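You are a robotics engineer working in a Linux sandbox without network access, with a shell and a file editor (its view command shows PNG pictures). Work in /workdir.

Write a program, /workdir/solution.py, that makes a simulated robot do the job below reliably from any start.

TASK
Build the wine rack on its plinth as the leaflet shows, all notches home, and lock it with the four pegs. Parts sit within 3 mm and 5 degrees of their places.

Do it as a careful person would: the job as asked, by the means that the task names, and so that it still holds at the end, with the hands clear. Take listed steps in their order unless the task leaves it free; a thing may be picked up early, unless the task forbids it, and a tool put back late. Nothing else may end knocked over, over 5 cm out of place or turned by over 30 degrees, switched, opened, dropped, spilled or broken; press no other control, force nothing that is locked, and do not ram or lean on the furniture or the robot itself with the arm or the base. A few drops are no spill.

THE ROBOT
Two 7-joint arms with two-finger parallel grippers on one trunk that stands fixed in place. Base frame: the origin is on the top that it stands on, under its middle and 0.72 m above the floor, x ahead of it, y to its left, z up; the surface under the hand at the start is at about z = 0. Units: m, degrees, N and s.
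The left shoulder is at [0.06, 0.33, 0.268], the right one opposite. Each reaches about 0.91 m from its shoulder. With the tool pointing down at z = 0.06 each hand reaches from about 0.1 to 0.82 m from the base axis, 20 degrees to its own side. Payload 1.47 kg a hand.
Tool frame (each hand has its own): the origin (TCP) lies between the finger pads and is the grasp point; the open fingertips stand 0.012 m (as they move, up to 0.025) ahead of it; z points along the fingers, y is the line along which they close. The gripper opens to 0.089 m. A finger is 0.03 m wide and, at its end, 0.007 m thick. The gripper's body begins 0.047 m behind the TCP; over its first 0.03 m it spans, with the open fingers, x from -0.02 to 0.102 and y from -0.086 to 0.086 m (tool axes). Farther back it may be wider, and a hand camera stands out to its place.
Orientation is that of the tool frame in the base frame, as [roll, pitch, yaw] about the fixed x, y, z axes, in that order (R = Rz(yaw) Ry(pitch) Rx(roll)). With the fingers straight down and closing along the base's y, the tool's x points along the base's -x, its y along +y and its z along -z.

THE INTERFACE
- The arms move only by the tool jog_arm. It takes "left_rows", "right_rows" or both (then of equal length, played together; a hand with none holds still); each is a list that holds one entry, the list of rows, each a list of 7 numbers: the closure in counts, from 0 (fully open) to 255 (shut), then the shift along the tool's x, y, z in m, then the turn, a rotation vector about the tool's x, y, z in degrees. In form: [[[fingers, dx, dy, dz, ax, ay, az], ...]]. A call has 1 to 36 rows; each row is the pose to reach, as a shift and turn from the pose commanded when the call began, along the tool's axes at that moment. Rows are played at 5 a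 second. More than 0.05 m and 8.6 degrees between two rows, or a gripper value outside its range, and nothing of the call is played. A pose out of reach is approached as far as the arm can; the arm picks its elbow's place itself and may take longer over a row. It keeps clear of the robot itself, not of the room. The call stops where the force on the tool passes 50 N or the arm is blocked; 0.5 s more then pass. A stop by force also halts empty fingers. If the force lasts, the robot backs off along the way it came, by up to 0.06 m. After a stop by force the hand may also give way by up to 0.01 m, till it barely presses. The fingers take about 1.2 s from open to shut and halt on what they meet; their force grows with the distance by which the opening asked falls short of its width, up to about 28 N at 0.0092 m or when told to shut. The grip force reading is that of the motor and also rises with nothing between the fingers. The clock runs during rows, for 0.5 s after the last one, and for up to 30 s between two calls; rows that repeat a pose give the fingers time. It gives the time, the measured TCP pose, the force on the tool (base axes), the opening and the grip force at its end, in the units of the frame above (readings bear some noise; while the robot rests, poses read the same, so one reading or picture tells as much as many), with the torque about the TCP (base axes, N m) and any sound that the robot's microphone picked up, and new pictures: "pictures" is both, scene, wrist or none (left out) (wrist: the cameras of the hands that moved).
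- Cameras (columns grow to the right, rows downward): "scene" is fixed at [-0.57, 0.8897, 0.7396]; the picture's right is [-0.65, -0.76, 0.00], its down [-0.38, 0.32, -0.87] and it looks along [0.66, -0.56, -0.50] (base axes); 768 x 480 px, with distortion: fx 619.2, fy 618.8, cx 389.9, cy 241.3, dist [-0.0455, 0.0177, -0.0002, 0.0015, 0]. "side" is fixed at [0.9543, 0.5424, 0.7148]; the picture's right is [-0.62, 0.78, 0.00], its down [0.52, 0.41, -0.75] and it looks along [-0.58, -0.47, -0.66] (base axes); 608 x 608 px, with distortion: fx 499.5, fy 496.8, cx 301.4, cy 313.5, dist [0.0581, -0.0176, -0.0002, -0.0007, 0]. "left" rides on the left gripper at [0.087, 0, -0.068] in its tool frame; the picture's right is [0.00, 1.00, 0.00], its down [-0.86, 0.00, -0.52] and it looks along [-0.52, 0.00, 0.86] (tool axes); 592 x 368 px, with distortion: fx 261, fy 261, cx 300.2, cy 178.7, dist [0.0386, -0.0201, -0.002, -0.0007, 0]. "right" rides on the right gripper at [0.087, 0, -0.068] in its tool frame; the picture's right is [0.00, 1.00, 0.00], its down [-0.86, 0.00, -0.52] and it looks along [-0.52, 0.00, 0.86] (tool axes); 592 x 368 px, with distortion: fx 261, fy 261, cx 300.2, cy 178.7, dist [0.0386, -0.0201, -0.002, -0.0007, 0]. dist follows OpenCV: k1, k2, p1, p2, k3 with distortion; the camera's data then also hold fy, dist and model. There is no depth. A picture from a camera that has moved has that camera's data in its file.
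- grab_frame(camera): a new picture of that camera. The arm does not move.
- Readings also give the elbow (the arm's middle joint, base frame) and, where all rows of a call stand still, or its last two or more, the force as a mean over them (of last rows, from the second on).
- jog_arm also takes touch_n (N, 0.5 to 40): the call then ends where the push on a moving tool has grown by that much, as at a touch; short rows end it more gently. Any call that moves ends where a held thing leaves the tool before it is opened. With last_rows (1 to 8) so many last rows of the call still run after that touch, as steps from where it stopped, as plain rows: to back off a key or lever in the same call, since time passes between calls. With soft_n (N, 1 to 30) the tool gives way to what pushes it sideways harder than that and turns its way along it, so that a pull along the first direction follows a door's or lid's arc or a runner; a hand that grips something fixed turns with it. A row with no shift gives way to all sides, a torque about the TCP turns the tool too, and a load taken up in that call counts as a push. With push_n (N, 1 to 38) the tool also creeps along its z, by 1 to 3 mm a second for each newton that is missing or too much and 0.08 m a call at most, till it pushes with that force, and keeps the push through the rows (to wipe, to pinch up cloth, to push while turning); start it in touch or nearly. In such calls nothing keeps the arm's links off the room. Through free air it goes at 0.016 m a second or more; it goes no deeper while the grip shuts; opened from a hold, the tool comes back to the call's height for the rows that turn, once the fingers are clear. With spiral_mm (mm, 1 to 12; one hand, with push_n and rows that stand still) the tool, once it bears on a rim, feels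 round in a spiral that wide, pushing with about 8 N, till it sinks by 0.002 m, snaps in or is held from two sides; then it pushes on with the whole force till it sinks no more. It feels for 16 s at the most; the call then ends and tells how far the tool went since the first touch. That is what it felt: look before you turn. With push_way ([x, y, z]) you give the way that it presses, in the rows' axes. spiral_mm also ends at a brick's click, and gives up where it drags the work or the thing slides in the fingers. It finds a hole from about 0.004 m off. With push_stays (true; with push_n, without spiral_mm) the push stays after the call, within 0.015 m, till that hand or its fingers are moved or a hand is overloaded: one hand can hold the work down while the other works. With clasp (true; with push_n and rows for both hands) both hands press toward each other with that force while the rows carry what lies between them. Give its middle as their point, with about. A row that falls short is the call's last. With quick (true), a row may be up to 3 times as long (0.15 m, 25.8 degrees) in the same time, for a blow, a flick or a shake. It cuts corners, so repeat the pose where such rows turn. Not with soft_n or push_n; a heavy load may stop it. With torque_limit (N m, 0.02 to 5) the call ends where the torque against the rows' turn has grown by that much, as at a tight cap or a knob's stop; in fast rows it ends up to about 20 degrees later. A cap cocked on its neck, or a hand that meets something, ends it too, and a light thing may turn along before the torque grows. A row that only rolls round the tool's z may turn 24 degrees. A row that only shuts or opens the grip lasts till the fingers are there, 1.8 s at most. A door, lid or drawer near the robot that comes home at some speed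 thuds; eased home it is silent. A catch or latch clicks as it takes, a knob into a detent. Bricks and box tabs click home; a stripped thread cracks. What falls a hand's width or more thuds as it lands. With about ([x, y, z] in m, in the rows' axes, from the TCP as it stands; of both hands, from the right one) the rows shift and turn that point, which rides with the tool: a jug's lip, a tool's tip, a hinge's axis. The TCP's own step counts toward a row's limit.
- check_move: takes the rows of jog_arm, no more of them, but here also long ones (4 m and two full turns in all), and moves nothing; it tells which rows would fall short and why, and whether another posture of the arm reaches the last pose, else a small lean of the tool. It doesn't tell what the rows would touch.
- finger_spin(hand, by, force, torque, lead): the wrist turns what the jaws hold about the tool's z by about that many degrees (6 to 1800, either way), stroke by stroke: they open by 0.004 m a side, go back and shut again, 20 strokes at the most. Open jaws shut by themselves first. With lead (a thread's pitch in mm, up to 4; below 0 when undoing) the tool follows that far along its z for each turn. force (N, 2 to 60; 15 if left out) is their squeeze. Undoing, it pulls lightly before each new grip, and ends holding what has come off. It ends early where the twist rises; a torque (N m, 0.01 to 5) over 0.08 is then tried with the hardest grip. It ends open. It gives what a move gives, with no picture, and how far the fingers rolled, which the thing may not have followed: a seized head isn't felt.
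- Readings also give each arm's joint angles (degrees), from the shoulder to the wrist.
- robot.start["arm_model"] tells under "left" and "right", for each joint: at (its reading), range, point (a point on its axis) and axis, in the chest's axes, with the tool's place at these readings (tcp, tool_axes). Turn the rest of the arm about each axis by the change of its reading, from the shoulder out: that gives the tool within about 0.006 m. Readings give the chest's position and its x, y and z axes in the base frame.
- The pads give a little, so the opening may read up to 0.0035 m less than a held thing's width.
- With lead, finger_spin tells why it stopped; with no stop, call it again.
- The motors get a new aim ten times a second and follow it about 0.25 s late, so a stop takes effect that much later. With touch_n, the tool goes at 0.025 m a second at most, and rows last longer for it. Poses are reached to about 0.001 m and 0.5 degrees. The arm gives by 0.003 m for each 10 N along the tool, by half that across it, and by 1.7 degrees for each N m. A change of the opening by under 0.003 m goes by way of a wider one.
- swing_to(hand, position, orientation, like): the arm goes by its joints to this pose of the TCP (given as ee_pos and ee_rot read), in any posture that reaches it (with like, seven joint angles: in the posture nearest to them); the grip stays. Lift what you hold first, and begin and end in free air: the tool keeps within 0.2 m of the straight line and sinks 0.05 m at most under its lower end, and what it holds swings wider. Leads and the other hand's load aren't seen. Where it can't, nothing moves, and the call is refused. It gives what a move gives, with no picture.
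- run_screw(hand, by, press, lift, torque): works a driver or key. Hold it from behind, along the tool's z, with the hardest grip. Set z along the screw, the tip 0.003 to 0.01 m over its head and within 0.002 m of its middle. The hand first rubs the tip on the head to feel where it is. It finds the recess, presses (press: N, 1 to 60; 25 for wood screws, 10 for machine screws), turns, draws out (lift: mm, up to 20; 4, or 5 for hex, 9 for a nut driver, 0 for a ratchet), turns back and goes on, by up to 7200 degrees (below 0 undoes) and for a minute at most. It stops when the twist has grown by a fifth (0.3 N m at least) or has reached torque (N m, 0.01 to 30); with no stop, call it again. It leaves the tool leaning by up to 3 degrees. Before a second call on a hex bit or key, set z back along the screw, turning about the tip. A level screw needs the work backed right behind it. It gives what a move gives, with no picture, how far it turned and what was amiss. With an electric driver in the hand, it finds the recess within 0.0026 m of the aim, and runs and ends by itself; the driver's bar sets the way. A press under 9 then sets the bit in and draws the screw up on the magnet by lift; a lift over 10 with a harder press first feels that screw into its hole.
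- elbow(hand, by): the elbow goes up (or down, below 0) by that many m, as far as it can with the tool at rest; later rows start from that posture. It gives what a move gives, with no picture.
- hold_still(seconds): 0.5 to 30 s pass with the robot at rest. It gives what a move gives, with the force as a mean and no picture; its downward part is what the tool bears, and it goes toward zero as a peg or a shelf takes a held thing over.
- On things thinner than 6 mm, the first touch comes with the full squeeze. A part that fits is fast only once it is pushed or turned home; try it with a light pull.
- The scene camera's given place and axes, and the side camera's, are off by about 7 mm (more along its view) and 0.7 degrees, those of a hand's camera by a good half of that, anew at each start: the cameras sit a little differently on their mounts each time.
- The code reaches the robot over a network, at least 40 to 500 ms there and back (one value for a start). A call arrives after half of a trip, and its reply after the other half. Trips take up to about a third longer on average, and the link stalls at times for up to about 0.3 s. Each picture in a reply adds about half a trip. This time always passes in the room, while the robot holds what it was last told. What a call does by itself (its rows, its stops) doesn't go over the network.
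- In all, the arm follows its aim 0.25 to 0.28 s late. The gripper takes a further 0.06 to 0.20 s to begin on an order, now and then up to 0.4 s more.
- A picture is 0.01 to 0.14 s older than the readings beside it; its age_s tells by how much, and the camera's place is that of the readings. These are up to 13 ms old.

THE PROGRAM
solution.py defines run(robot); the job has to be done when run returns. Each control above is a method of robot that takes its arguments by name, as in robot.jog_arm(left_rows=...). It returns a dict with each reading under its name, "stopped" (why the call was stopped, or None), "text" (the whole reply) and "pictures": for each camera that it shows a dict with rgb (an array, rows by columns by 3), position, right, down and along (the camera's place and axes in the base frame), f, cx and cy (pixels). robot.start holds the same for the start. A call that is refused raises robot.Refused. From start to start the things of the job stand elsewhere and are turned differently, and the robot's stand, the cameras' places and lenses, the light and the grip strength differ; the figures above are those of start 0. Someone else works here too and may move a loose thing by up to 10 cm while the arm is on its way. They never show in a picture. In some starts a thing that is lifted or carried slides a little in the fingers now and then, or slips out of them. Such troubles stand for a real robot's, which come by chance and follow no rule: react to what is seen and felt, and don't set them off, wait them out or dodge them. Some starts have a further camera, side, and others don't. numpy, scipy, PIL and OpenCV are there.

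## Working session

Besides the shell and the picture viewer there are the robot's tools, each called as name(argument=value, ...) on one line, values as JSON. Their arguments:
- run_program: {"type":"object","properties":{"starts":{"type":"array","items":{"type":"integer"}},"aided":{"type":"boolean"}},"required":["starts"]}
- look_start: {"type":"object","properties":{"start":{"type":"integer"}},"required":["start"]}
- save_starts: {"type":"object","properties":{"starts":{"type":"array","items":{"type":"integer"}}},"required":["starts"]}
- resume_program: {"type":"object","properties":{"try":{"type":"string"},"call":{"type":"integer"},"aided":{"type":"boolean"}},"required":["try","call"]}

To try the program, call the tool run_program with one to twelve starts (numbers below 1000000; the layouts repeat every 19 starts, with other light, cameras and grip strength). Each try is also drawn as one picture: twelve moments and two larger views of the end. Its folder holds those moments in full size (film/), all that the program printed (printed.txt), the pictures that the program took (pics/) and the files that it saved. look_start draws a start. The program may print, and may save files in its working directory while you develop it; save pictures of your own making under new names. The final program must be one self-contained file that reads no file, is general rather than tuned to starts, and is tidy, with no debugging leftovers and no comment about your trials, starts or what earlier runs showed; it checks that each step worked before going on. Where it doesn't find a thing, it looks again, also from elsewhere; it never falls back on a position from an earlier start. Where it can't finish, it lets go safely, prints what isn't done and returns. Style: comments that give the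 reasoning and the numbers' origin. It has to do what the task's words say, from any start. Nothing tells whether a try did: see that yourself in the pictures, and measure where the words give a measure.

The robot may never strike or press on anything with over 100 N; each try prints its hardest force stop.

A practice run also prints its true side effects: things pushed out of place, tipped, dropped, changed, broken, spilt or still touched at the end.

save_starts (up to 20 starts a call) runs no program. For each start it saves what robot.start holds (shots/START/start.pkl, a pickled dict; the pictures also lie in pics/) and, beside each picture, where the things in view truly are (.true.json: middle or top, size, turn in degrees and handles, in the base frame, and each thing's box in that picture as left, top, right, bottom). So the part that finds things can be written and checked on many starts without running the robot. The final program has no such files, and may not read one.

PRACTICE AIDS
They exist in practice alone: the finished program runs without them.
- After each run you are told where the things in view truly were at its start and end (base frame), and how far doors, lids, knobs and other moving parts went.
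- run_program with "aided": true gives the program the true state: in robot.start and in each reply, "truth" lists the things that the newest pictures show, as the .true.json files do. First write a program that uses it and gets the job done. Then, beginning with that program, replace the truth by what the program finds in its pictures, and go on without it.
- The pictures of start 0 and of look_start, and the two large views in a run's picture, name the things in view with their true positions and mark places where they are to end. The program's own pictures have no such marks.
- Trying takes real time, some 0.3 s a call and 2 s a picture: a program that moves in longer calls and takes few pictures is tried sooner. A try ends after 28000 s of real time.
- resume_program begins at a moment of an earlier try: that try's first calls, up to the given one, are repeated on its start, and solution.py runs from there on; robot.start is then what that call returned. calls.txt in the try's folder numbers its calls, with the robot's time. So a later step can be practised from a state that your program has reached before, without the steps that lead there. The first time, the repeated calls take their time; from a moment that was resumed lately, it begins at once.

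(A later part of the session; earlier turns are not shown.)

```bash
cd /workdir; cat src/60_watch.py src/65_search.py
```

```text
# ---------------------------------------------------------------- looking about

FLAT = play(15, 15, 0.2, 0.1, 0.1, 5)  # a thing that lies flat on the table
PROPPED = play(10, 10, 3, 1.5, 2.5, 4)  # a part, which may rest on a holder with one end
ROLLED = play(5, 5, 5, 15, 15, 1)  # a peg that lies or leans
IN_HOLE = play(5, 5, 5, 1, 1, 1)  # a peg that stands in the block
ANYHOW = play(8, 8, 8, 8, 4, 4)  # a part that has fallen
SEATED = play(0.4, 0.4, 0.3, 0.4, 0.1, 0.2)  # a part in the rack, as far as the play in the notches allows
KIT = {LEAFLET: 1, PLINTH: 1, PANEL: 4, RAIL: 6, RUNNER: 2, BAR: 2, BLOCK: 1, **dict.fromkeys(HOLDERS, 1), PEG: 4}


def resting(body):
    """Weights for seeing once more a thing whose height and lean are known."""
    return about(play(10, 10, 0.5, 0.5, 0.5, 5), pose(rotation=body.pose[:3, :3]))


def beyond_doubt(match):
    """Whether a fit shows a thing that might as well be elsewhere. Wrong poses get a share of up to 0.5."""
    return match.share > 0.55 and match.weakest > 0.4 and match.count >= 80


class Watcher(Mover):
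    """Takes pictures with the hands' cameras and keeps the list of bodies true to them."""

    def __init__(self, robot):
        super().__init__(robot)
        self.cameras = {h: Camera() for h in HANDS}
        self.views = []  # those taken since a thing was last moved
        self.bench = None
        self.rounds = 0  # of pictures over the whole bench

    def all(self, shape):
        return [body for body in self.bodies if body.shape is shape]

    @property
    def plinth(self):
        return next(body for body in self.bodies + self.lost if body.shape is PLINTH)

    @contextlib.contextmanager
    def keeping_off(self, where, boxes):
        """Adds a body that no picture shows, to keep the arms off places where unknown things may be."""
        unseen = Body(Shape("unseen", None, [], boxes), where)
        self.bodies.append(unseen)
        try:
            yield unseen
        finally:
            self.bodies.remove(unseen)

    def look(self, hand):
        picture = self.robot.grab_frame(camera=hand)["pictures"][hand]
        behind_wrist = (self.arm_balls[hand][1] < 4).sum()
        centres, radii, _ = self.balls(other(hand), self.joints(other(hand)))
        balls = np.vstack([self.trunk, np.c_[centres[0], radii], self.balls_now(hand)[:behind_wrist]])
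        view = View(picture, self.cameras[hand], self.tool(hand), self.gap(hand), balls)
        self.views.append(view)
        for holder, load in self.held.items():
            if load:
                load[0].pose = (view.tool if holder == hand else self.tool(holder)) @ load[1]
        return view

    def visible(self):
        return [body for body in self.bodies if body.shape.colour]

    def best_fit(self, body, starts, views, weights, reach, alone=False):
        """Fits a body from several poses, till one fit is plainly right, and leaves it at the best."""
        best = None
        for start in starts:
            body.pose = start
            match = fit({body: (start, weights)}, views, self.visible(), reach, alone=alone)[body]
            merit = match.share + 0.3 * match.weakest - 8 / (match.count + 1)  # a few marks find edges anywhere
            if best is None or merit > best[0]:
                best = merit, match, body.pose
            if match.share > 0.66 and match.weakest > 0.55 and match.count > 50:
                break
        _, match, body.pose = best
        return match

    def measure(self, body, views, weights, reach=6, guesses=(), alone=False):
        """Fits a body to fresh views, from where it should be and from any other guesses at its pose.

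        Returns whether they show it near one of these, or None if too little of it is in sight to tell."""
        before = body.pose
        match = self.best_fit(body, [before, *guesses], views, weights, reach, alone)
        self.note("  measure", body.shape.name, *match, inverse(before) @ body.pose)
        seen = None if match.count < 15 else bool(match.share > 0.42 and match.weakest > 0.25)  # good: 0.6 and 0.45
        if not seen:
            body.pose = before
        return seen

    def viewpoints(self, hand, points, sights, skip):
        """Postures with a free sight on some points, whose middle then lies 10 degrees over the picture's, clear of
        the fingers. A sight is the heading and the tilt of the view, a turn of the picture, and a distance."""
        mount, middle = self.cameras[hand].mount, np.mean(points, 0)
        lean = math.degrees(math.asin(-mount[0, 2])) - 10
        for heading, tilt, roll, distance in sights:
            slant = turn(Z, heading) @ turn(Y, -tilt) @ turn(Z, roll)
            tool = slant @ DOWN @ turn(Y, lean)
            eye = middle + distance * slant[:3, 2]
            tool[:3, 3] = eye - tool[:3, :3] @ mount[:3, 3]
            q = self.arms[hand].posture(tool)
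            if q is None or abs(q[4]) > 100 or self.clearance(hand, q, load=self.held[hand])[0] < 0.025:
                continue
            lines = np.linspace(eye, points, 16)[:-2].reshape(-1, 3)
            gaps = [body.distance(lines).min() for body in self.bodies if body.shape.colour and body not in skip]
            if min(*gaps, between_balls(lines[None], np.zeros(len(lines)), self.trunk)[0]) > 0.008:
                yield q, eye

    def look_at(self, point, distance, roll=0, tilts=(0, 20, 35, 50), hands=None, skip=(), headings=None):
        """A view of a point from about that far, by the nearer hand if it can; None if there is no way."""
        for hand in hands or sorted(HANDS, key=lambda h: np.linalg.norm(point - self.arms[h].shoulder)):
            outward = math.degrees(math.atan2(*(point - self.arms[hand].shoulder)[1::-1]))
            bearings = np.subtract(headings, outward) if headings else (0, 50, -50, 100, -100)
            sights = [(outward + bearing, tilt, roll + more - bearing, distance) for tilt in tilts
                      for bearing in (bearings if tilt else (0,)) for more in (0, 40, -40, 80, -80, 180)]
            for q, eye in itertools.islice(self.viewpoints(hand, point[None], sights, skip), 3):
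                with contextlib.suppress(Blocked):
                    self.go(hand, q, sight=np.c_[np.linspace(eye, point, 5)[:4], np.linspace(0.05, 0.4 * distance, 4)])
                    return self.look(hand)
        return None

    def lookouts(self, hand, points, normal, postures):
        """Postures from which the other hand can watch some points along a normal while this one goes through some
        postures. A hand's own camera looks along what it holds and can't tell a slide from a tilt; from the side,
        both show."""
        watcher, heading = other(hand), math.degrees(math.atan2(normal[1], normal[0]))
        centres, radii, on_arm = self.balls(hand, postures, load=self.held[hand])
        swept = np.c_[centres.reshape(-1, 3), np.tile(radii, len(centres))]
        arm = np.c_[centres[0], radii][:on_arm]
        options = itertools.product((0, 22, -22, 40, -40, 55, -55), (62, 50, 74, 38), (0, 90, -90, 180),
                                    (0.27, 0.35, 0.46, 0.6))
        options = sorted(options,  # best: square on, nearly level, upright and near
                         key=lambda o: (o[0] / 35) ** 2 + ((o[1] - 62) / 22) ** 2 + abs(o[2]) / 400 + o[3] / 0.1)
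        sights = [(heading + side + o[0], *o[1:]) for o in options for side in (0, 180)]
        watched = [self.held[hand][0]] + [body for body in self.bodies if body.base]
        for q, eye in self.viewpoints(watcher, points, sights, watched):
            lines = np.linspace(eye, points, 12).reshape(1, -1, 3)
            if between_balls(*self.balls(watcher, q)[:2], swept)[0] > 0.04:
                if between_balls(lines, np.zeros(lines.shape[1]), arm)[0] > 0.01:
                    yield q

    # ---- the first survey

    def find_room(self):
        """Finds the bench, and with it the wall. Till then the hands only rise, draw in and turn where they are."""
        for hand in HANDS:
            rise = max(0.32 - self.tool(hand)[2, 3], 0.005)  # the leaflet is 0.265 m tall
            self.slide(hand, rise * Z, gap=OPEN, pace=0.04)
            out = (self.tool(hand)[:3, 3] - self.arms[hand].shoulder) * (1, 1, 0)
            inward = -unit(out) * max(np.linalg.norm(out) - 0.48, 0)  # farther out, not every turn can be reached
            self.slide(hand, inward + (0.42 - self.tool(hand)[2, 3]) * Z, pace=0.04)
            self.look(hand)
        for lean in (0, -25):  # the second round looks farther out
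            for hand in HANDS:
                centre, arm = self.tool(hand)[:3, 3], self.arms[hand]
                postures = [arm.posture(flat(*centre, yaw) @ DOWN @ turn(Y, lean), self.joints(hand))
                            for yaw in (180, 90, -90, 0)]
                postures = sorted((q for q in postures if q is not None),
                                  key=lambda q: q[6] * -np.sign(self.joints(hand)[6]))
                for q in postures:
                    if self.clearance(hand, self.steps(self.joints(hand), q), idle=True).min() > 0.01:
                        self._swing(hand, self.joints(hand), q)
                        self.look(hand)
            for camera in self.cameras.values():
                camera.learn_table([view for view in self.views if view.camera is camera])
            where = find_bench(self.views)
            if where is not None:
                self.bench = Body(BENCH, where)
                fit({self.bench: (where, FLAT)}, self.views, [], 12)
                self.bodies.append(self.bench)
                return
        raise Trouble("the bench was not found")

    def scan(self):
        """Pictures of the whole bench from about 0.42 m; each round takes them from other places and sides."""
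        number, self.rounds = self.rounds, self.rounds + 1
        step = 0.09 * sind(125 * number)
        spots = [apply(self.bench.pose, (x + step, y * (-1) ** i + step / 2, 0))
                 for i, x in enumerate((-0.46, -0.16, 0.14, 0.44)) for y in (-0.19, 0.13)]
        for i, spot in enumerate(spots):
            self.look_at(spot, 0.44, (60, -60, 150)[(i + number) % (3 if number else 2)])

    def missing(self, shape):
        return KIT[shape] - len(self.all(shape))

    def prior(self, body):
        """The pose toward which a fit draws a thing that has just been found, and the weights of that pull."""
        (x, y, z), yaw = body.pose[:3, 3], yaw_of(body.pose)
        if body.shape not in PARTS:
            return flat(x, y, 0, yaw), FLAT
        if body.shape is not PEG:
            return body.pose, PROPPED
        # A hole holds a peg upright, and hides the shaft that would show it. The holes are 14 mm in from the sides.
        under = np.array([(x, y, BLOCK.high[2] / 2)])
        if body.pose[2, 2] > 0.9 and any(block.distance(under)[0] < -0.008 for block in self.all(BLOCK)):
            return flat(x, y, z, yaw), IN_HOLE
        return body.pose, ROLLED

    def adopt(self, shape):
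        """Adds the missing things of a kind that the latest views show. Returns places where more of them may be."""
        known = [b for b in self.lying_about() if shape is PEG or b.shape not in HOLDERS]
        if shape is PEG:
            found = peg_candidates(self.views, self.bench.pose, known)
        else:
            found = upright_candidates(shape, self.views, self.bench.pose, known, KIT[shape] + 2)
        if shape is HOLDERS[2] and self.all(PANEL):  # the panels hide most of their holder, so it is sought under them
            middle = np.mean([panel.middle for panel in self.all(PANEL)], 0)
            found.append((flat(*middle[:2], 0, yaw_of(self.all(PANEL)[0].pose) + 90), 0.3))
        # Real things score 0.45 or more and 0.6 of their marks find an edge; holders are dark and mostly covered.
        faint = shape in HOLDERS + (LEAFLET,)
        least_score, least_share = (0.2, 0.35) if faint else (0.35, 0.58 if shape is PEG else 0.45)
        leads = []
        for where, score in sorted(found, key=lambda c: -c[1]):
            body = Body(shape, where)
            if not self.missing(shape) or score < 0.2 or self.overlaps(body):
                continue
            if score >= least_score:
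                first = shape is PLINTH and not any(camera.known for camera in self.cameras.values())
                reach = 5 if shape in LAYERS else 9
                share, count, _ = fit({body: self.prior(body)}, self.views, known + [self.bench], reach, first)[body]
                self.note("found", body, score, share, count)
                if share > least_share and count >= 30 and not self.overlaps(body):
                    lost = [b for b in self.lost if b.shape is shape]
                    if lost:  # it stays the same body, with what is known of it
                        nearest = min(lost, key=lambda b: np.linalg.norm(b.middle - body.middle))
                        nearest.pose, body = body.pose, nearest
                        self.lost.remove(body)
                    self.bodies.append(body)
                    continue
            leads.append(body.middle)
        return leads

    def note(self, *what):
        pass

    def overlaps(self, body):
        """Whether the core of a body lies inside one that it could be mistaken for."""
        core = apply(body.pose, body.shape.balls[:, :3] if body.shape in LAYERS + (PEG,) else body.shape.boxes.mean(2))
        return any(b.distance(core).min() < (0 if b.shape is PEG else -0.002) for b in self.lying_about()
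                   if b is not body and (b.shape.colour == "grey") == (body.shape.colour == "grey"))

    def lying_about(self):
        """The things on the bench that are in neither hand."""
        held = [load[0] for load in self.held.values() if load]
        return [b for b in self.bodies if b.shape in KIT and b not in held and b.base not in self.lost]

    def settle(self, views):
        """Fits all things and both cameras' mounts together."""
        return fit({body: self.prior(body) for body in self.visible()}, views, self.visible(), 5, cameras=True)

    def survey(self):
        """Finds every thing of the job. Till then the arms keep above the tallest there could be."""
        with self.keeping_off(np.eye(4), [(0.215, 2, -2, 2, -1, 0.275), (-2, 2, -2, 2, -1, 0.12)]):
            self.find_room()
            while self.rounds < 3 and any(self.missing(shape) for shape in KIT if shape.colour != "grey"):
                self.scan()
                for shape in filter(self.missing, KIT):
                    self.adopt(shape)
                    if shape in (PLINTH, BLOCK) and self.all(PLINTH):
                        self.settle(self.views)
        if self.missing(LEAFLET) or self.missing(PLINTH):
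            raise Trouble("the plinth or the leaflet was not found")
        # The mounts' turn and shift can only be told apart with near pictures too, taken from opposite sides.
        for hand in HANDS:
            ends = [apply(self.plinth.pose, (s * 0.12, 0, PLINTH_TOP)) for s in (-1, 1)]
            end = min(ends, key=lambda point: np.linalg.norm(point - self.arms[hand].shoulder))
            for roll, tilts in ((80, (0, 20, 35, 50)), (-100, (0, 20, 35, 50)), (180, (35, 50))):
                self.look_at(end, 0.21, roll, tilts, [hand])
        self.settle(self.views)
        for camera in self.cameras.values():
            camera.known = True
        self.lost = [Body(shape, self.plinth.pose) for shape in PARTS for _ in range(self.missing(shape))]


# ---------------------------------------------------------------- things that are not where they were

IN_RACK = play(2, 2, 8, 2, 3, 1)  # a part that is over its place, home or not
HOME = 0.002  # a part counts as home within this; on a notch's edge it stands 10 mm higher


def off_home(body, planned):
    """How far either end of a part is over or under where it should be, less the 0.5 mm that pictures are good to."""
    return abs(apply(inverse(planned) @ body.pose, np.outer((-1, 1), body.shape.high * X))[:, 2]).max() - 0.0005


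class Searcher(Watcher):
    """Keeps count of what is built in, and finds again what has fallen or been moved."""

    def __init__(self, robot):
        super().__init__(robot)
        self.built = {}  # number of a place: the body in it

    def open_places(self):
        """The empty places of the lowest layer that has any."""
        empty = [place for place in PLACES if place.number not in self.built]
        return [place for place in empty if place.layer == empty[0].layer]

    def build_in(self, body, number, slot):
        body.base, body.on_base = self.plinth, slot
        self.built[number] = body

    def take_out(self, number):
        """Gives up as lost a built part that is out of its place, and all that rest on it."""
        for n in [n for n in self.built if n == number or PLACES[n].layer > PLACES[number].layer]:
            body = self.built.pop(n)
            body.base, body.pose = None, body.pose
            self.lose(body)

    def review(self):
        """Fits the loose things to the latest views, and gives up as lost those that should show there and don't."""
        for body in self.lying_about():
            if body.base is None and body.shape in PARTS + (PLINTH,):
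                before, weights = body.pose, FLAT if body.shape is PLINTH else resting(body)
                share, count, weakest = self.best_fit(body, [before], self.views, weights, 4, alone=True)
                self.note("  review", body, share, count, weakest, inverse(before) @ body.pose)
                if count < 60:
                    body.pose = before
                elif share < 0.4 or weakest < 0.2:
                    body.pose = before
                    self.lose(body)

    def review_rack(self):
        """The same for the built parts that are not yet held down at both ends: a falling or jammed one may have
        knocked or pulled them out. Lower ones are too well hidden to judge, and can't move without these."""
        layer = self.open_places()[0].layer
        for number in [n for n in sorted(self.built) if PLACES[n].layer >= layer - 1]:
            body, planned = self.built[number], self.built[number].pose
            match = self.best_fit(body, [planned], self.views, IN_RACK, 9)
            off, body.pose = off_home(body, planned), planned
            self.note("  rack", number, *match, off * 1000)
            if match.count > 150 and (match.share < 0.35 or off > 2 * HOME):
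                return self.take_out(number)
        return None

    def fell_home(self, body):
        """Whether a lost thing shows in an open place, into which it has slipped. It then counts as built in."""
        for place in self.open_places():
            if place.shape is body.shape:
                seat = self.plinth.pose @ place.slot
                probe = Body(body.shape, seat)
                match = self.best_fit(probe, [seat], self.views, IN_RACK, 5)
                self.note("  fell home?", place.number, *match, inverse(seat) @ probe.pose)
                if beyond_doubt(match) and off_home(probe, seat) < HOME:
                    self.build_in(body, place.number, place.slot)
                    return True
        return False

    def whereabouts(self, body):
        """Poses from which to fit a lost board: the last one known, then those that the latest views suggest."""
        last = body.pose
        yield last
        if body.shape is PLINTH:  # it is alike from both ends, but what is built on it may not be
            for where, _ in upright_candidates(PLINTH, self.views, self.bench.pose, self.lying_about(), 3):
                yield min((where, where @ turn(Z, 180)), key=lambda t: apart(t, last)[1])
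        else:
            found = tumbled_candidates(body.shape, self.views, self.bench.pose, self.visible(), self.random)
            yield from (where for where, score in found if score > 0.1)

    def find_again(self, body):
        """Whether the latest views show a lost part, however it lies, or the plinth. It is then given that pose."""
        last, shape = body.pose, body.shape
        weights = FLAT if shape is PLINTH else ANYHOW
        match = self.best_fit(body, self.whereabouts(body), self.views, weights, 9, alone=True)
        self.note("again", shape.name, *match, body.pose)
        if shape is PLINTH:  # its lower edges are lost in its own shadow
            found = match.share > 0.42 and match.weakest > 0.35
        else:
            distance, angle = apart(last, body.pose)
            unmoved = distance < 0.02 and angle < 15
            found = beyond_doubt(match) and not self.overlaps(body) and (unmoved or self.way_up(body))
        if not found:
            body.pose = last
        return found

    def way_up(self, body):
        """Turns a part's pose over if the latest views show it the other way up. Returns whether they can tell."""
        poses = body.pose, body.pose @ shift(z=body.shape.high[2]) @ turn(X, 180)
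        if body.shape is PANEL:  # it has no top or bottom
            body.pose = max(poses, key=lambda where: where[2, 2])
            return True
        # Most edges fit either way up. Of the telling ones, 0.65 find an edge the right way up and 0.3 the wrong.
        shares = [self.best_fit(Body(body.shape.telling, where), [where], self.views, SEATED, 3).share
                  for where in poses]
        self.note("  way up", shares)
        body.pose = poses[np.argmax(shares)]
        return max(shares) > 0.5

    def take_stock(self):
        """Finds in the latest views what is lost, and what else has moved. Returns places where a peg may be."""
        leads = []
        for _ in range(4):
            missing = sorted(self.lost, key=lambda body: body.shape is not PLINTH)
            for body in missing:
                if self.fell_home(body) or body.shape is not PEG and self.find_again(body):
                    self.lost.remove(body)
                    self.bodies.append(body)
            if any(body.shape is PEG for body in self.lost):
                leads = self.adopt(PEG)
            self.review()
            if not self.lost and self.open_places():  # a thing that is still lost may be what hides a built one
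                self.review_rack()
            if not self.lost or set(self.lost) == set(missing):
                break
        return leads

    def hiding_places(self):
        """Boxes in the plinth's frame that hold the lost things: a part may stand on the bench or on the rack, and
        the rack may have been moved by 0.1 m."""
        top = max([PLINTH_TOP] + [body.pose[2, 3] + body.shape.high[2] for body in self.built.values()])
        boxes = [(-2, 2, -2, 2, -1, PANEL.high[2] + HOLDER_FLOOR)]
        for shape in {body.shape for body in self.lost} - {PEG}:
            x, y = PLINTH.high[:2] + (0.1 if shape is PLINTH else 0.03)
            boxes.append((-x, x, -y, y, 0, top + shape.high[2]))
        return boxes

    def look_around(self, point, unseen):
        """Takes views of a place from above and from four sides, as far as the arms reach. The fingers come down to
        0.15 m over the point that is looked at, so that is raised till they are clear of what is unseen."""
        points = point + np.outer(np.arange(0, 0.4, 0.01), Z)
        point = points[np.argmax(unseen.distance(points + 0.15 * Z) > 0.03)]
        self.look_at(point, 0.38, skip=self.lying_about())
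        for heading in np.arange(0, 360, 90) + 35 * (self.rounds - 1):
            self.look_at(point, 0.36, 0, (38, 25), skip=self.lying_about(),
                         headings=[heading + a for a in (0, 25, -25)])

    def open_up(self):
        """Takes the fingers of empty hands out of the pictures' middle, where there is room for that."""
        for hand in HANDS:
            self.withdraw(hand)
            if not self.held[hand] and self.clearance(hand, self.joints(hand), OPEN, idle=True)[0] > 0.005:
                self.step(hand, gap=OPEN)

    def search(self):
        """Looks for the lost things: around where they were last known, then all over the bench, and closely where
        they turn up or might be."""
        self.open_up()
        self.views, sought, visited, leads, first_round = [], [], [], [], self.rounds
        while len(visited) < 7:
            sought += [body for body in self.lost if body not in sought]
            places = [body.middle * (1, 1, 0) + 0.03 * Z for body in self.lost]
            places += [body.middle for body in sought if body in self.bodies]
            if self.lost and self.rounds > first_round:
                places += leads[:2]
            places = [place for place in places if all(np.linalg.norm((place - seen)[:2]) > 0.14 for seen in visited)]
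            if not places and (not self.lost or self.rounds >= first_round + 3):
                break
            with self.keeping_off(self.plinth.pose, self.hiding_places()) as unseen:
                for hand in HANDS * 3:
                    self.withdraw(hand)
                if places:
                    visited.append(places[0])
                    self.look_around(places[0], unseen)
                else:
                    self.scan()
            leads = self.take_stock()
        if self.lost:
            names = ", ".join(body.shape.name for body in self.lost)
            self.lost = [body for body in self.lost if body.shape is not PEG]  # it is sought again when it is due
            raise Trouble("not found: " + names)
```

```bash
cd /workdir; awk '{n=substr($2,2)+0; if (n>=660 && n<=796) print}' runs/047_start119/log.txt | grep -v " hop " | cut -c1-200
```

```text
1019.8 #662   measure peg 0.697 33 0.585 (-0.1 -0.1 -0.9 | -0.04 -2.69 0.58)
1020.9 #664   measure peg 0.689 62 0.594 (-0.2 0.2 -0.0 | -0.03 -0.33 0.07)
1024.4 #666   down None (-0.1 0.4 -0.1 | 0.20 0.04 -0.24) [-0.1  0.1  0.2]
1026.0 #667   shut 0.020 27.000 (-0.3 0.2 -0.4 | 0.20 0.04 -0.24) [0.  0.1 1.2]
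1028.7 #668   lift None 0.020 [-0.3 -0.3  0.1] 0.005
1028.7 #668 == checkpoint 17 cpu 82
1028.7 #668 set down left peg (135.5 -11.0 10.9 | -82.33 11.90 61.59)
1043.7 #674   down (0.8 1.0 -0.1 | 0.24 0.09 0.08) [ 0.2 -0.2  0.2] [ 0.02 -0.01  0.  ] stopped in row 6 (left hand): the force on the tool changed by as much as was asked; the commanded pose now lies
1046.5 #677   measure peg 0.590 29 0.502 (-0.2 -0.6 -2.1 | -0.90 0.01 0.12)
1046.5 #677 == checkpoint 17 cpu 83
1046.5 #677 take left peg at (0.149, -0.018, 0.007) 0.792 (-21.7 -0.0 3.7 | 0.00 85.49 0.00) 0.034 (137.7 -11.5 8.8 | -0.00 82.51 150.90)
1054.4 #682   measure peg 0.727 50 0.554 (0.5 0.0 1.8 | 2.03 0.04 -0.26)
1055.5 #684   measure peg 0.713 99 0.584 (0.4 -0.3 0.2 | 0.22 0.04 -0.03)
1059.0 #686   down None (-0.2 -0.0 -0.3 | 0.07 0.12 -0.16) [ 0.3 -0.3  0. ]
1060.6 #687   shut 0.018 28.000 (-0.1 -0.1 -0.2 | -0.03 -0.08 -0.16) [-0.2  0.   0.2]
1063.3 #688   lift None 0.018 [ 0.2  0.  -1. ] -0.016
1063.3 #688 == checkpoint 17 cpu 83
1063.3 #688 fit left peg (148.0 65.0 311.0 | 0.00 0.00 150.00) [ 72.4721  38.742    0.      77.0232 -73.763  129.3823 -60.0207]
1075.5 #694   watched True [ 23.   11.8   1.9  62.4  17.3 109.   82.5]
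1075.5 #696   measure plinth 0.647 1069 0.559 (-0.6 0.4 -0.4 | 0.07 0.10 -0.11)
1075.5 #696   measure peg 0.298 8 0.282 (4.3 -0.0 -2.3 | -0.04 -1.04 -0.02)
1075.5 #696   measure peg 0.640 43 0.370 (0.2 0.1 1.6 | 0.02 -5.91 0.04)
1075.5 #696   measure peg 0.610 44 0.303 (0.3 0.0 0.3 | -0.02 -0.53 0.00)
1075.5 #696   in hand (5.5 0.0 21.5 | 0.00 -85.41 -0.00) (3.7 0.1 22.1 | -178.65 -88.15 178.65)
1075.5 #696   measure top bar 0.695 53 0.565 (0.5 0.1 -0.1 | 0.05 -0.04 0.04)
1078.9 #699   creep (0.2 0.2 26.9 | -0.10 -0.28 0.16) [ 0.3 -0.9  2. ] [ 0.08 -0.01 -0.02]
1080.2 #700   sink (0.6 0.1 26.9 | -0.07 -0.28 0.16) [ 0.6 -0.5  1.9] [ 0.01 -0.04  0.01] True
1084.2 #703   sink (-2.6 -0.6 13.9 | -0.30 0.19 -0.43) [ 1.  -1.4  0.4] [-0.01 -0.02 -0.05] True
1087.2 #704   wiggle (-0.3 -0.2 13.8 | 0.16 -0.26 0.06) [ 1.3 -0.9  3.7] [ 0.03 -0.09 -0.03] None
1088.5 #705   sink (0.3 -0.4 13.3 | 0.27 -0.16 0.06) [ 0.9 -0.9  1. ] [-0.02 -0.05 -0.02] True
1091.5 #706   wiggle (-0.5 0.6 13.3 | -0.14 0.01 0.26) [ 1.5 -0.7  3.4] [ 0.02 -0.01 -0.02] None
1092.8 #707   sink (-0.0 0.7 13.0 | -0.04 -0.07 0.26) [0.3 0.4 1.2] [ 0.04 -0.02  0.01] True
1095.8 #708   wiggle (-0.0 -0.4 12.7 | -0.18 -0.10 0.26) [0.2 0.  3.5] [ 0.03 -0.06 -0.04] None
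1097.1 #709   sink (0.3 -0.6 12.3 | -0.13 -0.19 0.36) [ 0.8 -0.2  1.7] [ 0.09 -0.04 -0.01] True
1100.0 #710   wiggle (-0.3 0.2 12.5 | 0.04 0.44 -0.14) [ 1.1 -0.2  2.8] [ 0.03 -0.03  0.04] None
1101.3 #711   sink (-0.9 0.7 11.5 | 0.19 0.54 -0.14) [ 0.1 -0.4 -0.2] [ 0.02  0.03 -0.01] True
1104.3 #712   wiggle (1.0 -0.8 11.2 | -0.31 -0.34 -0.03) [0.6 1.1 4. ] [ 0.05 -0.02 -0.01] None
1105.9 #713   sink (0.8 0.1 9.4 | -0.25 -0.32 0.07) [ 0.   0.5 -0.4] [-0.01 -0.03  0.02] True
1107.7 #716   measure plinth 0.648 1096 0.570 (-0.0 -0.2 0.0 | -0.06 -0.03 0.07)
1107.7 #716   measure peg 0.592 5 0.452 (-1.5 -0.0 -1.1 | -0.00 0.76 -0.00)
1107.7 #716   measure peg 0.546 45 0.389 (-2.1 0.1 -1.3 | 0.22 27.19 0.12)
1107.7 #716   measure peg 0.598 43 0.530 (-0.1 -0.0 -0.4 | 0.08 0.25 -0.01)
1107.7 #716   in hand (3.7 0.1 22.1 | -178.65 -88.15 178.65) (5.4 0.2 19.8 | -0.08 -64.42 0.33)
1107.7 #716   measure top bar 0.708 56 0.610 (0.1 -0.0 -0.0 | 0.15 -0.03 0.03)
1111.6 #719   creep (0.4 0.0 26.5 | 0.04 0.02 0.02) [-0.7  0.2  0. ] [-0.02 -0.01 -0.03]
1115.1 #720   sink (0.8 -0.0 3.3 | 0.09 0.02 0.03) [-0.8  0.9  0.7] [0.   0.02 0.02] True
1118.1 #721   wiggle (0.3 -0.2 3.1 | 0.00 0.02 0.21) [-0.6  0.9  4.1] [0.03 0.09 0.03] None
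1119.5 #722   sink (0.4 -0.2 3.2 | 0.04 0.02 0.12) [0.2 0.8 1.5] [0.07 0.01 0.04] True
1122.5 #723   wiggle (-0.4 -0.4 3.5 | 0.04 -0.08 0.12) [-0.1  0.1  3. ] [0.05 0.02 0.04] None
1123.8 #724   sink (-0.1 -0.3 3.5 | 0.09 0.02 0.13) [ 0.5 -0.1  1.4] [0.02 0.04 0.03] True
1126.7 #725   wiggle (0.2 0.5 3.1 | 0.00 0.02 0.11) [ 0.5 -0.1  2. ] [0.05 0.03 0.04] None
1128.0 #726   sink (0.4 0.4 3.2 | 0.04 0.02 0.12) [-0.6 -0.4  0. ] [0.01 0.02 0.01] True
1131.0 #727   wiggle (0.1 0.1 3.2 | -0.09 -0.07 -0.11) [-0.5  1.1  2.8] [0.05 0.06 0.03] None
1132.3 #728   sink (0.2 0.1 3.2 | -0.05 -0.08 -0.30) [ 0.9 -0.9  1.4] [ 0.01 -0.01  0.01] True
1135.2 #729   wiggle (0.1 -0.5 3.4 | -0.13 -0.17 -0.02) [ 2.1 -0.5  4.6] [0.04 0.04 0.01] None
1136.7 #730   sink (0.1 -0.7 3.4 | -0.00 -0.18 -0.09) [-0.1  0.6  1.8] [0.03 0.02 0.02] True
1139.6 #731   wiggle (0.1 -0.8 3.3 | -0.30 0.23 0.15) [1.5 0.  4.2] [0.02 0.06 0.01] None
1141.1 #732   sink (0.5 -0.5 3.4 | -0.21 0.23 0.07) [-0.3  0.4  1.7] [0.01 0.   0.03] True
1143.1 #735   measure plinth 0.651 1057 0.586 (-0.1 0.0 -0.2 | 0.05 0.04 -0.12)
1143.1 #735   measure peg 0.377 9 0.362 (4.3 -0.1 -3.7 | -0.04 -0.99 -0.02)
1143.1 #735   measure peg 0.520 47 0.303 (0.9 0.0 -1.1 | 0.18 2.29 0.02)
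1143.1 #735   measure peg 0.522 46 0.329 (0.0 -0.0 0.0 | 0.09 0.02 -0.01)
1143.1 #735   in hand (5.4 0.2 19.8 | -0.08 -64.42 0.33) (6.7 0.3 20.2 | 0.18 -62.11 0.34)
1143.1 #735   measure top bar 0.682 46 0.569 (0.3 0.0 -0.1 | 0.05 0.01 -0.11)
1146.7 #738   creep (0.2 0.5 25.9 | 0.15 0.00 0.11) [-0.7  0.1 -0.1] [0.02 0.03 0.  ]
1150.2 #739   sink (0.6 -0.1 3.3 | 0.20 0.10 0.22) [0.2 0.  1.5] [ 0.02  0.01 -0.02] True
1153.2 #740   wiggle (0.5 -0.1 3.4 | -0.08 0.01 0.05) [-0.2 -0.2  3.2] [0.02 0.1  0.05] None
1154.6 #741   sink (0.7 -0.2 3.5 | -0.03 0.00 -0.04) [-0.9 -0.1  1.4] [-0.02  0.09  0.05] True
1157.6 #742   wiggle (0.0 0.0 3.4 | -0.13 -0.09 -0.06) [1.7 0.5 4.8] [0.07 0.09 0.02] None
1159.0 #743   sink (0.3 0.1 3.5 | -0.03 0.00 -0.04) [0.6 0.2 1.8] [0.05 0.1  0.04] True
1162.0 #744   wiggle (-0.1 0.1 3.4 | -0.13 -0.19 -0.06) [1.5 0.4 2. ] [0.07 0.05 0.02] None
1163.3 #745   sink (0.3 0.1 3.4 | -0.04 -0.09 -0.14) [0.6 0.  1. ] [0.   0.05 0.03] True
1166.3 #746   wiggle (-0.0 0.2 3.3 | -0.04 -0.10 -0.04) [1.7 0.2 2.1] [0.06 0.07 0.03] None
1167.6 #747   sink (0.2 0.3 3.3 | 0.01 -0.10 0.07) [0.8 0.8 1. ] [0.01 0.02 0.05] True
1170.6 #748   wiggle (-0.4 0.1 3.3 | -0.09 -0.19 0.05) [2.8 1.  4.7] [0.06 0.07 0.01] None
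1172.0 #749   sink (-0.1 0.2 3.2 | 0.06 -0.10 -0.01) [1.3 0.1 1.5] [0.01 0.07 0.06] True
1174.9 #750   wiggle (-0.2 0.3 3.2 | -0.08 -0.09 0.05) [1.7 0.5 4.5] [0.08 0.06 0.  ] None
1176.3 #751   sink (-0.2 0.0 3.2 | 0.06 -0.10 0.09) [0.1 1.  1.8] [0.02 0.06 0.07] True
1178.3 #752 == checkpoint 17 cpu 86
1184.8 #757 again plinth 0.000 0 0.500 (362.7 138.9 -0.7 | 0.23 0.10 -90.76)
1184.8 #757 again plinth 0.000 0 0.500 (362.7 138.9 -0.7 | 0.23 0.10 -90.76)
1184.8 #757 again plinth 0.000 0 0.500 (362.7 138.9 -0.7 | 0.23 0.10 -90.76)
1184.8 #757 again plinth 0.000 0 0.500 (362.7 138.9 -0.7 | 0.23 0.10 -90.76)
1184.8 #757 == checkpoint 17 cpu 770
1240.8 #774 again plinth 0.609 181 0.595 (362.4 138.4 -0.7 | 0.22 0.09 -90.33)
1240.8 #774   review plinth at (0.362, 0.138, 0.010) 0.625 181 0.599 (0.0 -0.0 -0.0 | -0.01 -0.01 -0.00)
1240.8 #774   rack 12 0.652 180 0.590 -0.170
1240.8 #774   rack 13 0.743 266 0.631 0.388
1240.8 #774   rack 14 0.514 26 0.414 1.117
1240.8 #774   rack 15 0.657 37 0.633 0.242
1240.8 #774   rack 16 0.791 47 0.744 1.337
1240.8 #774 == checkpoint 17 cpu 831
1240.8 #774 set down left peg (375.6 -291.0 12.0 | -0.00 82.50 -30.00)
1253.5 #780   down (-0.0 0.2 1.1 | 0.17 -0.21 -0.13) [-0.1 -0.2  0. ] [-0.01 -0.01 -0.02] stopped in row 6 (left hand): the force on the tool changed by as much as was asked; the commanded pose now li
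1256.2 #783   measure peg 0.677 52 0.636 (0.6 -0.7 2.7 | 0.09 -0.02 -0.02)
1256.2 #783 == checkpoint 17 cpu 831
1256.2 #783 take left peg at (0.366, -0.287, 0.007) 0.077 (-18.4 -0.0 8.4 | -180.00 -82.48 0.00) 0.034 (377.6 -293.0 8.6 | -0.03 82.48 -30.13)
1263.0 #789   measure peg 0.560 49 0.486 (0.1 -0.2 -0.2 | -0.25 -0.05 0.03)
1264.1 #791   measure peg 0.560 96 0.495 (0.2 -0.1 -0.1 | 0.11 -0.07 -0.02)
1267.7 #793   down None (0.1 0.0 0.1 | 0.10 0.07 -0.05) [-0.2 -0.9 -0.8]
1269.3 #794   shut 0.018 28.500 (-0.1 0.3 -0.0 | 0.10 0.07 0.05) [ 0.3 -0.3  0.3]
1272.1 #795   lift None 0.018 [0.4 0.3 0.2] 0.004
1272.1 #795 == checkpoint 17 cpu 832
1272.1 #795 fit left peg (148.0 65.1 311.0 | -0.00 0.00 -60.00) [  15.5039   39.6255    0.       66.5235   65.3629  129.3402 -118.2791]
```

```bash
cd /workdir; grep -n -i "peg\|release\|entry" src/30_shapes.py; sed -n 750,760p runs/047_start119/calls.txt | cut -c1-250; grep -n "def withdraw" -A28 src/40_motion.py; grep -n "def go" -A45 src/40_motion.py
```

```text
12:PEG_SHAFT, PEG_HEAD, PEG_RADIUS = 0.040, 0.014, 0.009
84:class Peg(Shape):
87:    OUTLINE = np.array([(0, -0.0395), (0.0024, -0.0395), (0.0036, -0.030), (0.0036, 0), (PEG_RADIUS, 0),
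88:                        (PEG_RADIUS, 0.0115), (0.0065, PEG_HEAD), (0, PEG_HEAD)])  # radius and height
92:                                                     (0.0063, 0.0063, 0.0115), (0.0046, 0.0046, PEG_HEAD))]
93:        super().__init__("peg", "yellow", [], [(-0.0025, 0.0025, -0.0025, 0.0025, -PEG_SHAFT, 0)] + head)
190:PEG, PLINTH, LEAFLET, BENCH = Peg(), plinth_shape(), leaflet_shape(), bench_shape()
191:BLOCK = Shape("peg block", "grey", box_marks((-0.1, 0.1, -0.014, 0.014, 0, 0.032), 0.012),
196:PARTS = (RUNNER, RAIL, PANEL, BAR, PEG)
198:# `slot` is a part's pose in the plinth's frame. It first meets its seat `entry` above that and is let go at `release`.
199:Place = collections.namedtuple("Place", "number layer shape slot entry release")
209:    # A peg is let go 16 mm short of home, when it is through the bar and the pads are still clear of that.
210:    places += [(len(LAYERS), PEG, slot @ shift(s * SIDE_SPAN, 0, BAR.high[2]), PEG_SHAFT, 0.016)
750 1174.9 s jog_arm
751 1176.3 s jog_arm
752 1178.3 s jog_arm
753 1179.5 s jog_arm
754 1181.2 s jog_arm
755 1182.4 s jog_arm
756 1183.6 s jog_arm
757 1184.8 s jog_arm
758 1216.1 s swing_to
759 1218.2 s swing_to
760 1219.9 s swing_to
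332:    def withdraw(self, hand):
333-        """A hand that is close to things first leaves them in a straight line: along the fingers, or a load upward."""
334-        load, tool = self.held[hand], self.tool(hand)
335-        best, way = self.clearance(hand, self.joints(hand), load=load)[0] + 0.002, None
336-        directions = [Z, unit(Z - tool[:3, 2])] if load else [-tool[:3, 2], unit(Z - tool[:3, 2]), Z]
337-        for distance, direction in itertools.product((0.04, 0.08), directions):
338-            if best > 0.014:
339-                break
340-            postures = self.line_postures(hand, [shift(*(direction * distance * s)) @ tool for s in (0.3, 0.6, 1)],
341-                                          self.joints(hand))
342-            gaps = [-1] if postures is None else self.clearance(hand, postures, load=load)
343-            if gaps[-1] > best and min(gaps) > min(best, 0.003) - 0.003:
344-                best, way = gaps[-1], direction * distance
345-        if way is not None:
346-            self.slide(hand, way, pace=0.015)
347-
348-    def follow(self, hand, way):
349-        for a, b in zip(way, way[1:]):
350-            self._swing(hand, a, b)
351-
352-    def _swing(self, hand, a, b):
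353-        """One straight joint move, in hops. From afar the robot's solver may miss the posture that is asked for and
354-        take another, the more so the straighter the wrist is. A hop of a few degrees that it refuses is jogged."""
355-        if abs(a - b).max() < 0.3:
356-            return
357-        way = np.linspace(a, b, 9)
358-        tools = self.arms[hand].forward(way)
359-        arc, turned = tools[:, :3, 3], sum(apart(s, t)[1] for s, t in zip(tools, tools[1:]))
360-        bulge = np.linalg.norm(arc - np.linspace(arc[0], arc[-1], 9), axis=1).max()
317:    def go(self, hand, goal, then=(), sight=(), yields=True):
318-        """Takes an arm to a posture. If the other arm `yields`, it makes way for that and the postures in `then`."""
319-        self.withdraw(hand)
320-        if yields:
321-            way = self.clear_way(hand, goal, then, sight)
322-            if way is None:  # this arm may be what hems the other in, or be in a corner itself
323-                self.retire(hand, self.balls_now(other(hand)))
324-                way = self.clear_way(hand, goal, then, sight)
325-        else:
326-            way = self.route(hand, self.joints(hand), goal, self.held[hand], idle=True)
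327-        if way is None:
328-            self.shunned.append((hand, goal))
329-            raise Blocked("no free way for the %s arm" % hand)
330-        self.follow(hand, way)
331-
332-    def withdraw(self, hand):
333-        """A hand that is close to things first leaves them in a straight line: along the fingers, or a load upward."""
334-        load, tool = self.held[hand], self.tool(hand)
335-        best, way = self.clearance(hand, self.joints(hand), load=load)[0] + 0.002, None
336-        directions = [Z, unit(Z - tool[:3, 2])] if load else [-tool[:3, 2], unit(Z - tool[:3, 2]), Z]
337-        for distance, direction in itertools.product((0.04, 0.08), directions):
338-            if best > 0.014:
339-                break
340-            postures = self.line_postures(hand, [shift(*(direction * distance * s)) @ tool for s in (0.3, 0.6, 1)],
341-                                          self.joints(hand))
342-            gaps = [-1] if postures is None else self.clearance(hand, postures, load=load)
343-            if gaps[-1] > best and min(gaps) > min(best, 0.003) - 0.003:
344-                best, way = gaps[-1], direction * distance
345-        if way is not None:
346-            self.slide(hand, way, pace=0.015)
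347-
348-    def follow(self, hand, way):
349-        for a, b in zip(way, way[1:]):
350-            self._swing(hand, a, b)
351-
352-    def _swing(self, hand, a, b):
353-        """One straight joint move, in hops. From afar the robot's solver may miss the posture that is asked for and
354-        take another, the more so the straighter the wrist is. A hop of a few degrees that it refuses is jogged."""
355-        if abs(a - b).max() < 0.3:
356-            return
357-        way = np.linspace(a, b, 9)
358-        tools = self.arms[hand].forward(way)
359-        arc, turned = tools[:, :3, 3], sum(apart(s, t)[1] for s, t in zip(tools, tools[1:]))
360-        bulge = np.linalg.norm(arc - np.linspace(arc[0], arc[-1], 9), axis=1).max()
361-        short = max(turned, abs(a - b).max()) < np.clip(1.6 * min(a[5], b[5]), 30, 95)
362-        if short and bulge < 0.12 and arc[:, 2].min() > arc[[0, -1], 2].min() - 0.03:  # well inside swing_to's bounds
```

```bash
cd /workdir; ls runs/047_start119/pics | tail -32; cat dev/tr.py; cat dev/sheet.py
```

```text
835_left.json
835_left.png
844_left.json
844_left.png
850_left.json
850_left.png
852_left.json
852_left.png
863_right.json
863_right.png
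864_left.json
864_left.png
879_left.json
879_left.png
883_left.json
883_left.png
889_left.json
889_left.png
894_left.json
894_left.png
898_left.json
898_left.png
900_left.json
900_left.png
913_left.json
913_left.png
919_left.json
919_left.png
926_left.json
926_left.png
930_left.json
930_left.png
# dev: truth bodies and logs
import json,glob,pickle,sys,numpy as np
sys.path.insert(0,'/workdir/dev')
import k
from k import *
SH={'dark top bar':BAR,'notched runner':RUNNER,'rack plinth':PLINTH,'scalloped rail':RAIL,'side panel':PANEL}
def things(s):
    seen={}
    for f in glob.glob(f'/workdir/shots/{s%19}/pics/*.true.json'):
        for t in json.load(open(f))['things']: seen[(t['name'],tuple(t['centre']))]=t
    return list(seen.values())
def truth(s):
    tr=things(s); out=[]
    for t in tr:
        if t['name'] in SH:
            sh=SH[t['name']]; c=t['centre']; out.append(Body(sh,flat(c[0],c[1],c[2]-t['size'][2]/2,t['yaw'])))
    p=np.array([t['centre'] for t in tr if t['name']=='side panel']).mean(0); famB=[t['yaw'] for t in tr if t['name']=='side panel'][0]!=0
    T=flat(p[0],p[1],0,180*famB)@shift(-0.469,0.365,0)
    out+=[Body(BENCH,T@flat(0.336,-0.05,0,-90)),Body(LEAFLET,T@flat(0.526,0.3335,0,-90)),Body(BLOCK,T@flat(0.213,-0.05,0,90)),
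      Body(HOLDERS[0],T@flat(0.329,0.34,0,0)),Body(HOLDERS[1],T@flat(0.279,-0.365,0,0)),Body(HOLDERS[2],T@flat(0.469,-0.365,0,90))]
    return out
class Fake:
    Refused=RuntimeError
    def __init__(s,start): s.start=start
def mover(s,cls=None): return (cls or Mover)(Fake(pickle.load(open(f'/workdir/shots/{s%19}/start.pkl','rb'))))
def load(s,files=None):
    m=mover(s); cams={h:Camera() for h in HANDS}; views=[]
    for f in files or [f'/workdir/runs/006_start{s}/log.pkl']:
      for l in pickle.load(open(f,'rb')):
        h,r,p=l[:3]; m.last=r; n=len(m.arm_balls[h][1])
        v=View(p,cams[h],m.tool(h),m.gap(h),np.vstack([m.fixed,m.balls_now(other(h)),m.balls_now(h)[:n-6]])); v.hand=h; v.tag=l[3] if len(l)>3 else ''; v.rgb=p['rgb']; views.append(v)
    for h in HANDS:
        vs=[v for v in views if v.hand==h]
        if vs: cams[h].learn_table(vs)
    return m,cams,views
def show(v,bodies,sc=2,allb=None,mask=True):
    im=cv2.resize(v.rgb[...,::-1] if hasattr(v,'rgb') else (v.smooth>>8).astype(np.uint8)[...,::-1],None,fx=sc,fy=sc,interpolation=cv2.INTER_CUBIC)
    if mask:
        cs=cv2.findContours(cv2.resize(v.clear,None,fx=sc,fy=sc,interpolation=0),cv2.RETR_LIST,cv2.CHAIN_APPROX_NONE)[0]; cv2.drawContours(im,cs,-1,(255,100,0),1)
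    for b in bodies:
        o=Outline(v,b,allb or bodies)
        if len(o.marks)<1: continue
        o.measure(3); w,sure=o.wanted(np.zeros(12),0.7)
        for p,s_ in zip(v.project(o.marks[:,:3],b.pose)[0],sure):
            cv2.circle(im,tuple(int(x) for x in ((p+0.5)*sc-0.5)*16),12 if sc<3 else 20,(0,255,0) if s_>0.5 else (255,0,255),-1,cv2.LINE_AA,4)
    return im
def sheet(ims,cols,out='/workdir/v/a.png'):
    h=max(i.shape[0] for i in ims); w=max(i.shape[1] for i in ims)
    ims=[cv2.copyMakeBorder(i,0,h-i.shape[0],0,w-i.shape[1],0) for i in ims]
    while len(ims)%cols: ims.append(ims[0]*0)
    cv2.imwrite(out,np.vstack([np.hstack(ims[k:k+cols]) for k in range(0,len(ims),cols)]))
def desc(T):
    e=Rotation.from_matrix(T[:3,:3]).as_euler('xyz',degrees=True); return '(%.1f %.1f %.1f | %.2f %.2f %.2f)'%(*T[:3,3]*1000,*e)
def orth(v,T,ur,vr,s=4,grid=10,gain=1.0,gam=1.0):
    U,V=np.meshgrid(np.arange(ur[0],ur[1],1/s),np.arange(vr[1],vr[0],-1/s))
    q=v.project(np.stack([U,V,0*U],-1)/1000,T)[0].astype(np.float32)
    im=cv2.remap((v.rgb if hasattr(v,'rgb') else (v.smooth>>8).astype(np.uint8))[...,::-1].copy(),q[...,0],q[...,1],cv2.INTER_CUBIC)
    im=np.clip(255*(im/255.*gain)**gam,0,255).astype(np.uint8); ov=im.copy()
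    for a in range(int(np.ceil(ur[0]/grid))*grid,ur[1],grid):
        x=int(round((a-ur[0])*s));cv2.line(ov,(x,0),(x,9999),(255,255,0),1);cv2.putText(im,str(a),(x+2,10),0,0.35,(255,255,255),1)
    for a in range(int(np.ceil(vr[0]/grid))*grid,vr[1],grid):
        y=int(round((vr[1]-a)*s));cv2.line(ov,(0,y),(9999,y),(255,255,0),1);cv2.putText(im,str(a),(2,y-2),0,0.35,(255,255,255),1)
    return cv2.addWeighted(im,0.8,ov,0.2,0)
def load0():
    m,cams,views=load(0,['runs/006_start0/log.pkl','runs/003_start0/log.pkl','runs/004_start0/log.pkl']); B=truth(0)
    P,E=pickle.load(open('/workdir/dev/fit0.pkl','rb'))
    for b,(n,T) in zip(B,P): b.pose=T
    for h in HANDS: cams[h].error=E[h]
    return m,cams,views,B
def edge_errors(pairs,shapes,far=0.3):
    # pairs: (view, bodies)
    acc={}
    for v,B in pairs:
        for b in B:
            if b.shape not in shapes: continue
            o=Outline(v,b,B)
            if len(o.marks)<4: continue
            o.measure(3); w,sure=o.wanted(np.zeros(12),1.5)
            for mk,r,wi,si in zip(o.marks,o.rows,w,sure):
                if np.linalg.norm(apply(b.pose,mk[:3])-v.eye)>far or si<0.4: continue
                p=mk[:3].copy(); d=mk[3:6]; sg=np.where(p<0,-1,1); sg[2]=1
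                p=p*sg; d=d*sg; ax=np.argmax(abs(d))
                key=(b.shape.name,'xyz'[ax] if abs(d[ax])>0.999 else 'o',*[(int(round(p[i]*1e3)) if i!=ax else -1) if abs(d[ax])>0.999 else int(round(p[i]*100))*10 for i in range(3)])
                acc.setdefault(key,[]).append(np.r_[r[:3]*sg/1000,wi])
    for key in sorted(acc):
        A=np.array(acc[key])
        if len(A)<12: continue
        N=A[:,:3].T@A[:,:3]+np.eye(3)*0.02*len(A); x=np.linalg.solve(N,A[:,:3].T@A[:,3])
        print(key,len(A),x.round(2),'rms %.2f'%np.std(A[:,3]-A[:,:3]@x))
SHAPES={s.name:s for s in list(KIT)+[BENCH]}
def lay(s): return [Body(SHAPES[n],T) for n,T in pickle.load(open(f'/workdir/dev/lay/{s%19}.pkl','rb'))]
import functools,os
@functools.lru_cache
def pic_files(d):
    ns=sorted(int(os.path.basename(f)[:-4]) for f in glob.glob(d+'/views/*.pkl'))
    fs=sorted((f for f in glob.glob(d+'/pics/*.png') if not os.path.basename(f).startswith('000') and 'scene' not in f),key=lambda f:int(os.path.basename(f).split('_')[0]))
    return dict(zip(ns[::-1],fs[::-1]))
def loadview(d,n,cams=None):
    import os
    x=pickle.load(open(f'{d}/views/{n:03d}.pkl','rb')); v=View.__new__(View); v.__dict__.update({k:y for k,y in x.items() if k!='clear'})
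    f=pic_files(d)[n]; v.rgb=cv2.imread(f)[...,::-1].copy()
    v.smooth=cv2.GaussianBlur(v.rgb.astype(np.uint16)*256,(0,0),0.7); v._cells=None
    v.free=cv2.imdecode(x['free'],0) if 'free' in x else 255*np.unpackbits(x['clear'])[:v.rgb.shape[0]*v.rgb.shape[1]].reshape(v.rgb.shape[:2])
    if cams is not None and v.hand in cams: v.camera=cams[v.hand]
    else:
        v.camera=Camera(); v.camera.error,v.camera.table,m=x['cam']; v.camera.given=[m]; v.camera.known=True
        if cams is not None: cams[v.hand]=v.camera
    v.B=[Body(SHAPES[n_],T) for n_,T in x['bodies']]
    return v
def loadrun(d,ns=None):
    cams={}; ns=ns or sorted(pic_files(d))
    return [loadview(d,n,cams) for n in ns[::-1]][::-1]
def crop(v,p,half=40,sc=4,bodies=(),allb=None):
    im=show(v,bodies,sc,allb,mask=False); c=v.project(np.array([p]))[0][0]*sc
    im=cv2.getRectSubPix(im,(2*half*sc,2*half*sc),tuple(map(float,c))); cv2.putText(im,'#%s'%getattr(v,'n',''),(4,14),0,0.5,(0,255,255),1); return im

def top(B,S=260,x0=-0.15,y0=0.85,W=1.7,H=1.25):
    im=np.full((int(H*S),int(W*S),3),255,np.uint8)
    px=lambda p:np.c_[(y0-p[:,1])*S,(H+x0-p[:,0])*S]
    col={'yellow':(40,190,230),'red':(40,60,200),'brown':(40,60,90),'grey':(150,150,150),'white':(230,210,190),'table':(215,230,240)}
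    for b in sorted(B,key=lambda b:(b.shape is not BENCH,b.shape.colour!='grey',b.shape is not PLINTH,b.shape is PEG)):
        for i,c in enumerate(apply(b.pose,box_corners(b.shape.boxes))):
            cc=col[b.shape.colour] if b.shape is not PEG else (255,0,0)
            if b.shape is BENCH and i: cc=(120,200,120)
            if b.shape is BENCH and i==3: continue
            cv2.fillConvexPoly(im,cv2.convexHull((px(c)*16).astype(np.int32)),cc,cv2.LINE_AA,4)
    for y in (.33,-.33):
        c=tuple(px(np.array([[.06,y]]))[0].astype(int).tolist()); cv2.circle(im,c,int(.055*S),(0,0,0),-1); cv2.circle(im,c,int(.71*S),(0,0,0),1)
    cv2.circle(im,tuple(px(np.array([[0,0.]]))[0].astype(int).tolist()),int(.06*S),(0,0,0),-1)
    return im

class _P(pickle.Pickler):
    def __init__(s,f): super().__init__(f); s.objs=[]
    def persistent_id(s,o):
        if isinstance(o,Shape): return ('s',o.name)
        if isinstance(o,Place): return ('p',o.number)
        if isinstance(o,(Body,Camera)):
            if not any(o is x for x in s.objs): s.objs.append(o)
            return (type(o).__name__,[o is x for x in s.objs].index(True))
class _U(pickle.Unpickler):
    def __init__(s,f): super().__init__(f); s.objs={}
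    def persistent_load(s,p):
        if p[0]=='s': return SHAPES[p[1]]
        if p[0]=='p': return PLACES[p[1]]
        c=globals()[p[0]]; return s.objs.setdefault(p[1],c.__new__(c))
SKIP=('robot','arms','arm_balls','fixed','barred','views','last')
def checkpoint(w):
    os.makedirs('cp',exist_ok=True)
    d={k:x for k,x in w.__dict__.items() if k not in SKIP}; d['last']={k:x for k,x in w.last.items() if k not in('pictures','arm_model')}
    with open('cp/%03d.pkl'%w.robot.n,'wb') as f:
        p=_P(f); p.dump(d); i=0
        while i<len(p.objs): p.dump(p.objs[i].__dict__); i+=1
    w.note('== checkpoint',len(w.built),'cpu',round(time.process_time()))
def restore(w,path):
    with open(path,'rb') as f:
        u=_U(f); d=u.load(); i=0
        while i<len(u.objs): x=u.load(); u.objs[i].__dict__.update(x); i+=1
    w.__dict__.update(d); w.views=[]; w.rounds=d.get('rounds',1); return w

def cp(d,n,cls=None):
    w=(cls or Builder)(Fake(pickle.load(open(f'/workdir/runs/{d}/start.pkl','rb')))); w.robot.n=n
    return restore(w,f'/workdir/runs/{d}/cp/{n:03d}.pkl')
import cv2,sys,numpy as np
# sheet.py out cols scale files...
out,cols,sc=sys.argv[1],int(sys.argv[2]),float(sys.argv[3])
ims=[]
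for f in sys.argv[4:]:
    i=cv2.imread(f); i=cv2.resize(i,None,fx=sc,fy=sc,interpolation=cv2.INTER_CUBIC if sc>1 else cv2.INTER_AREA)
    cv2.putText(i,f.split('/')[-1][:-4],(4,14),0,0.5,(0,255,255),1); ims.append(i)
h=max(i.shape[0] for i in ims); w=max(i.shape[1] for i in ims)
ims=[cv2.copyMakeBorder(i,0,h-i.shape[0],0,w-i.shape[1],0) for i in ims]
while len(ims)%cols: ims.append(ims[0]*0)
cv2.imwrite(out,np.vstack([np.hstack(ims[k:k+cols]) for k in range(0,len(ims),cols)]))
```

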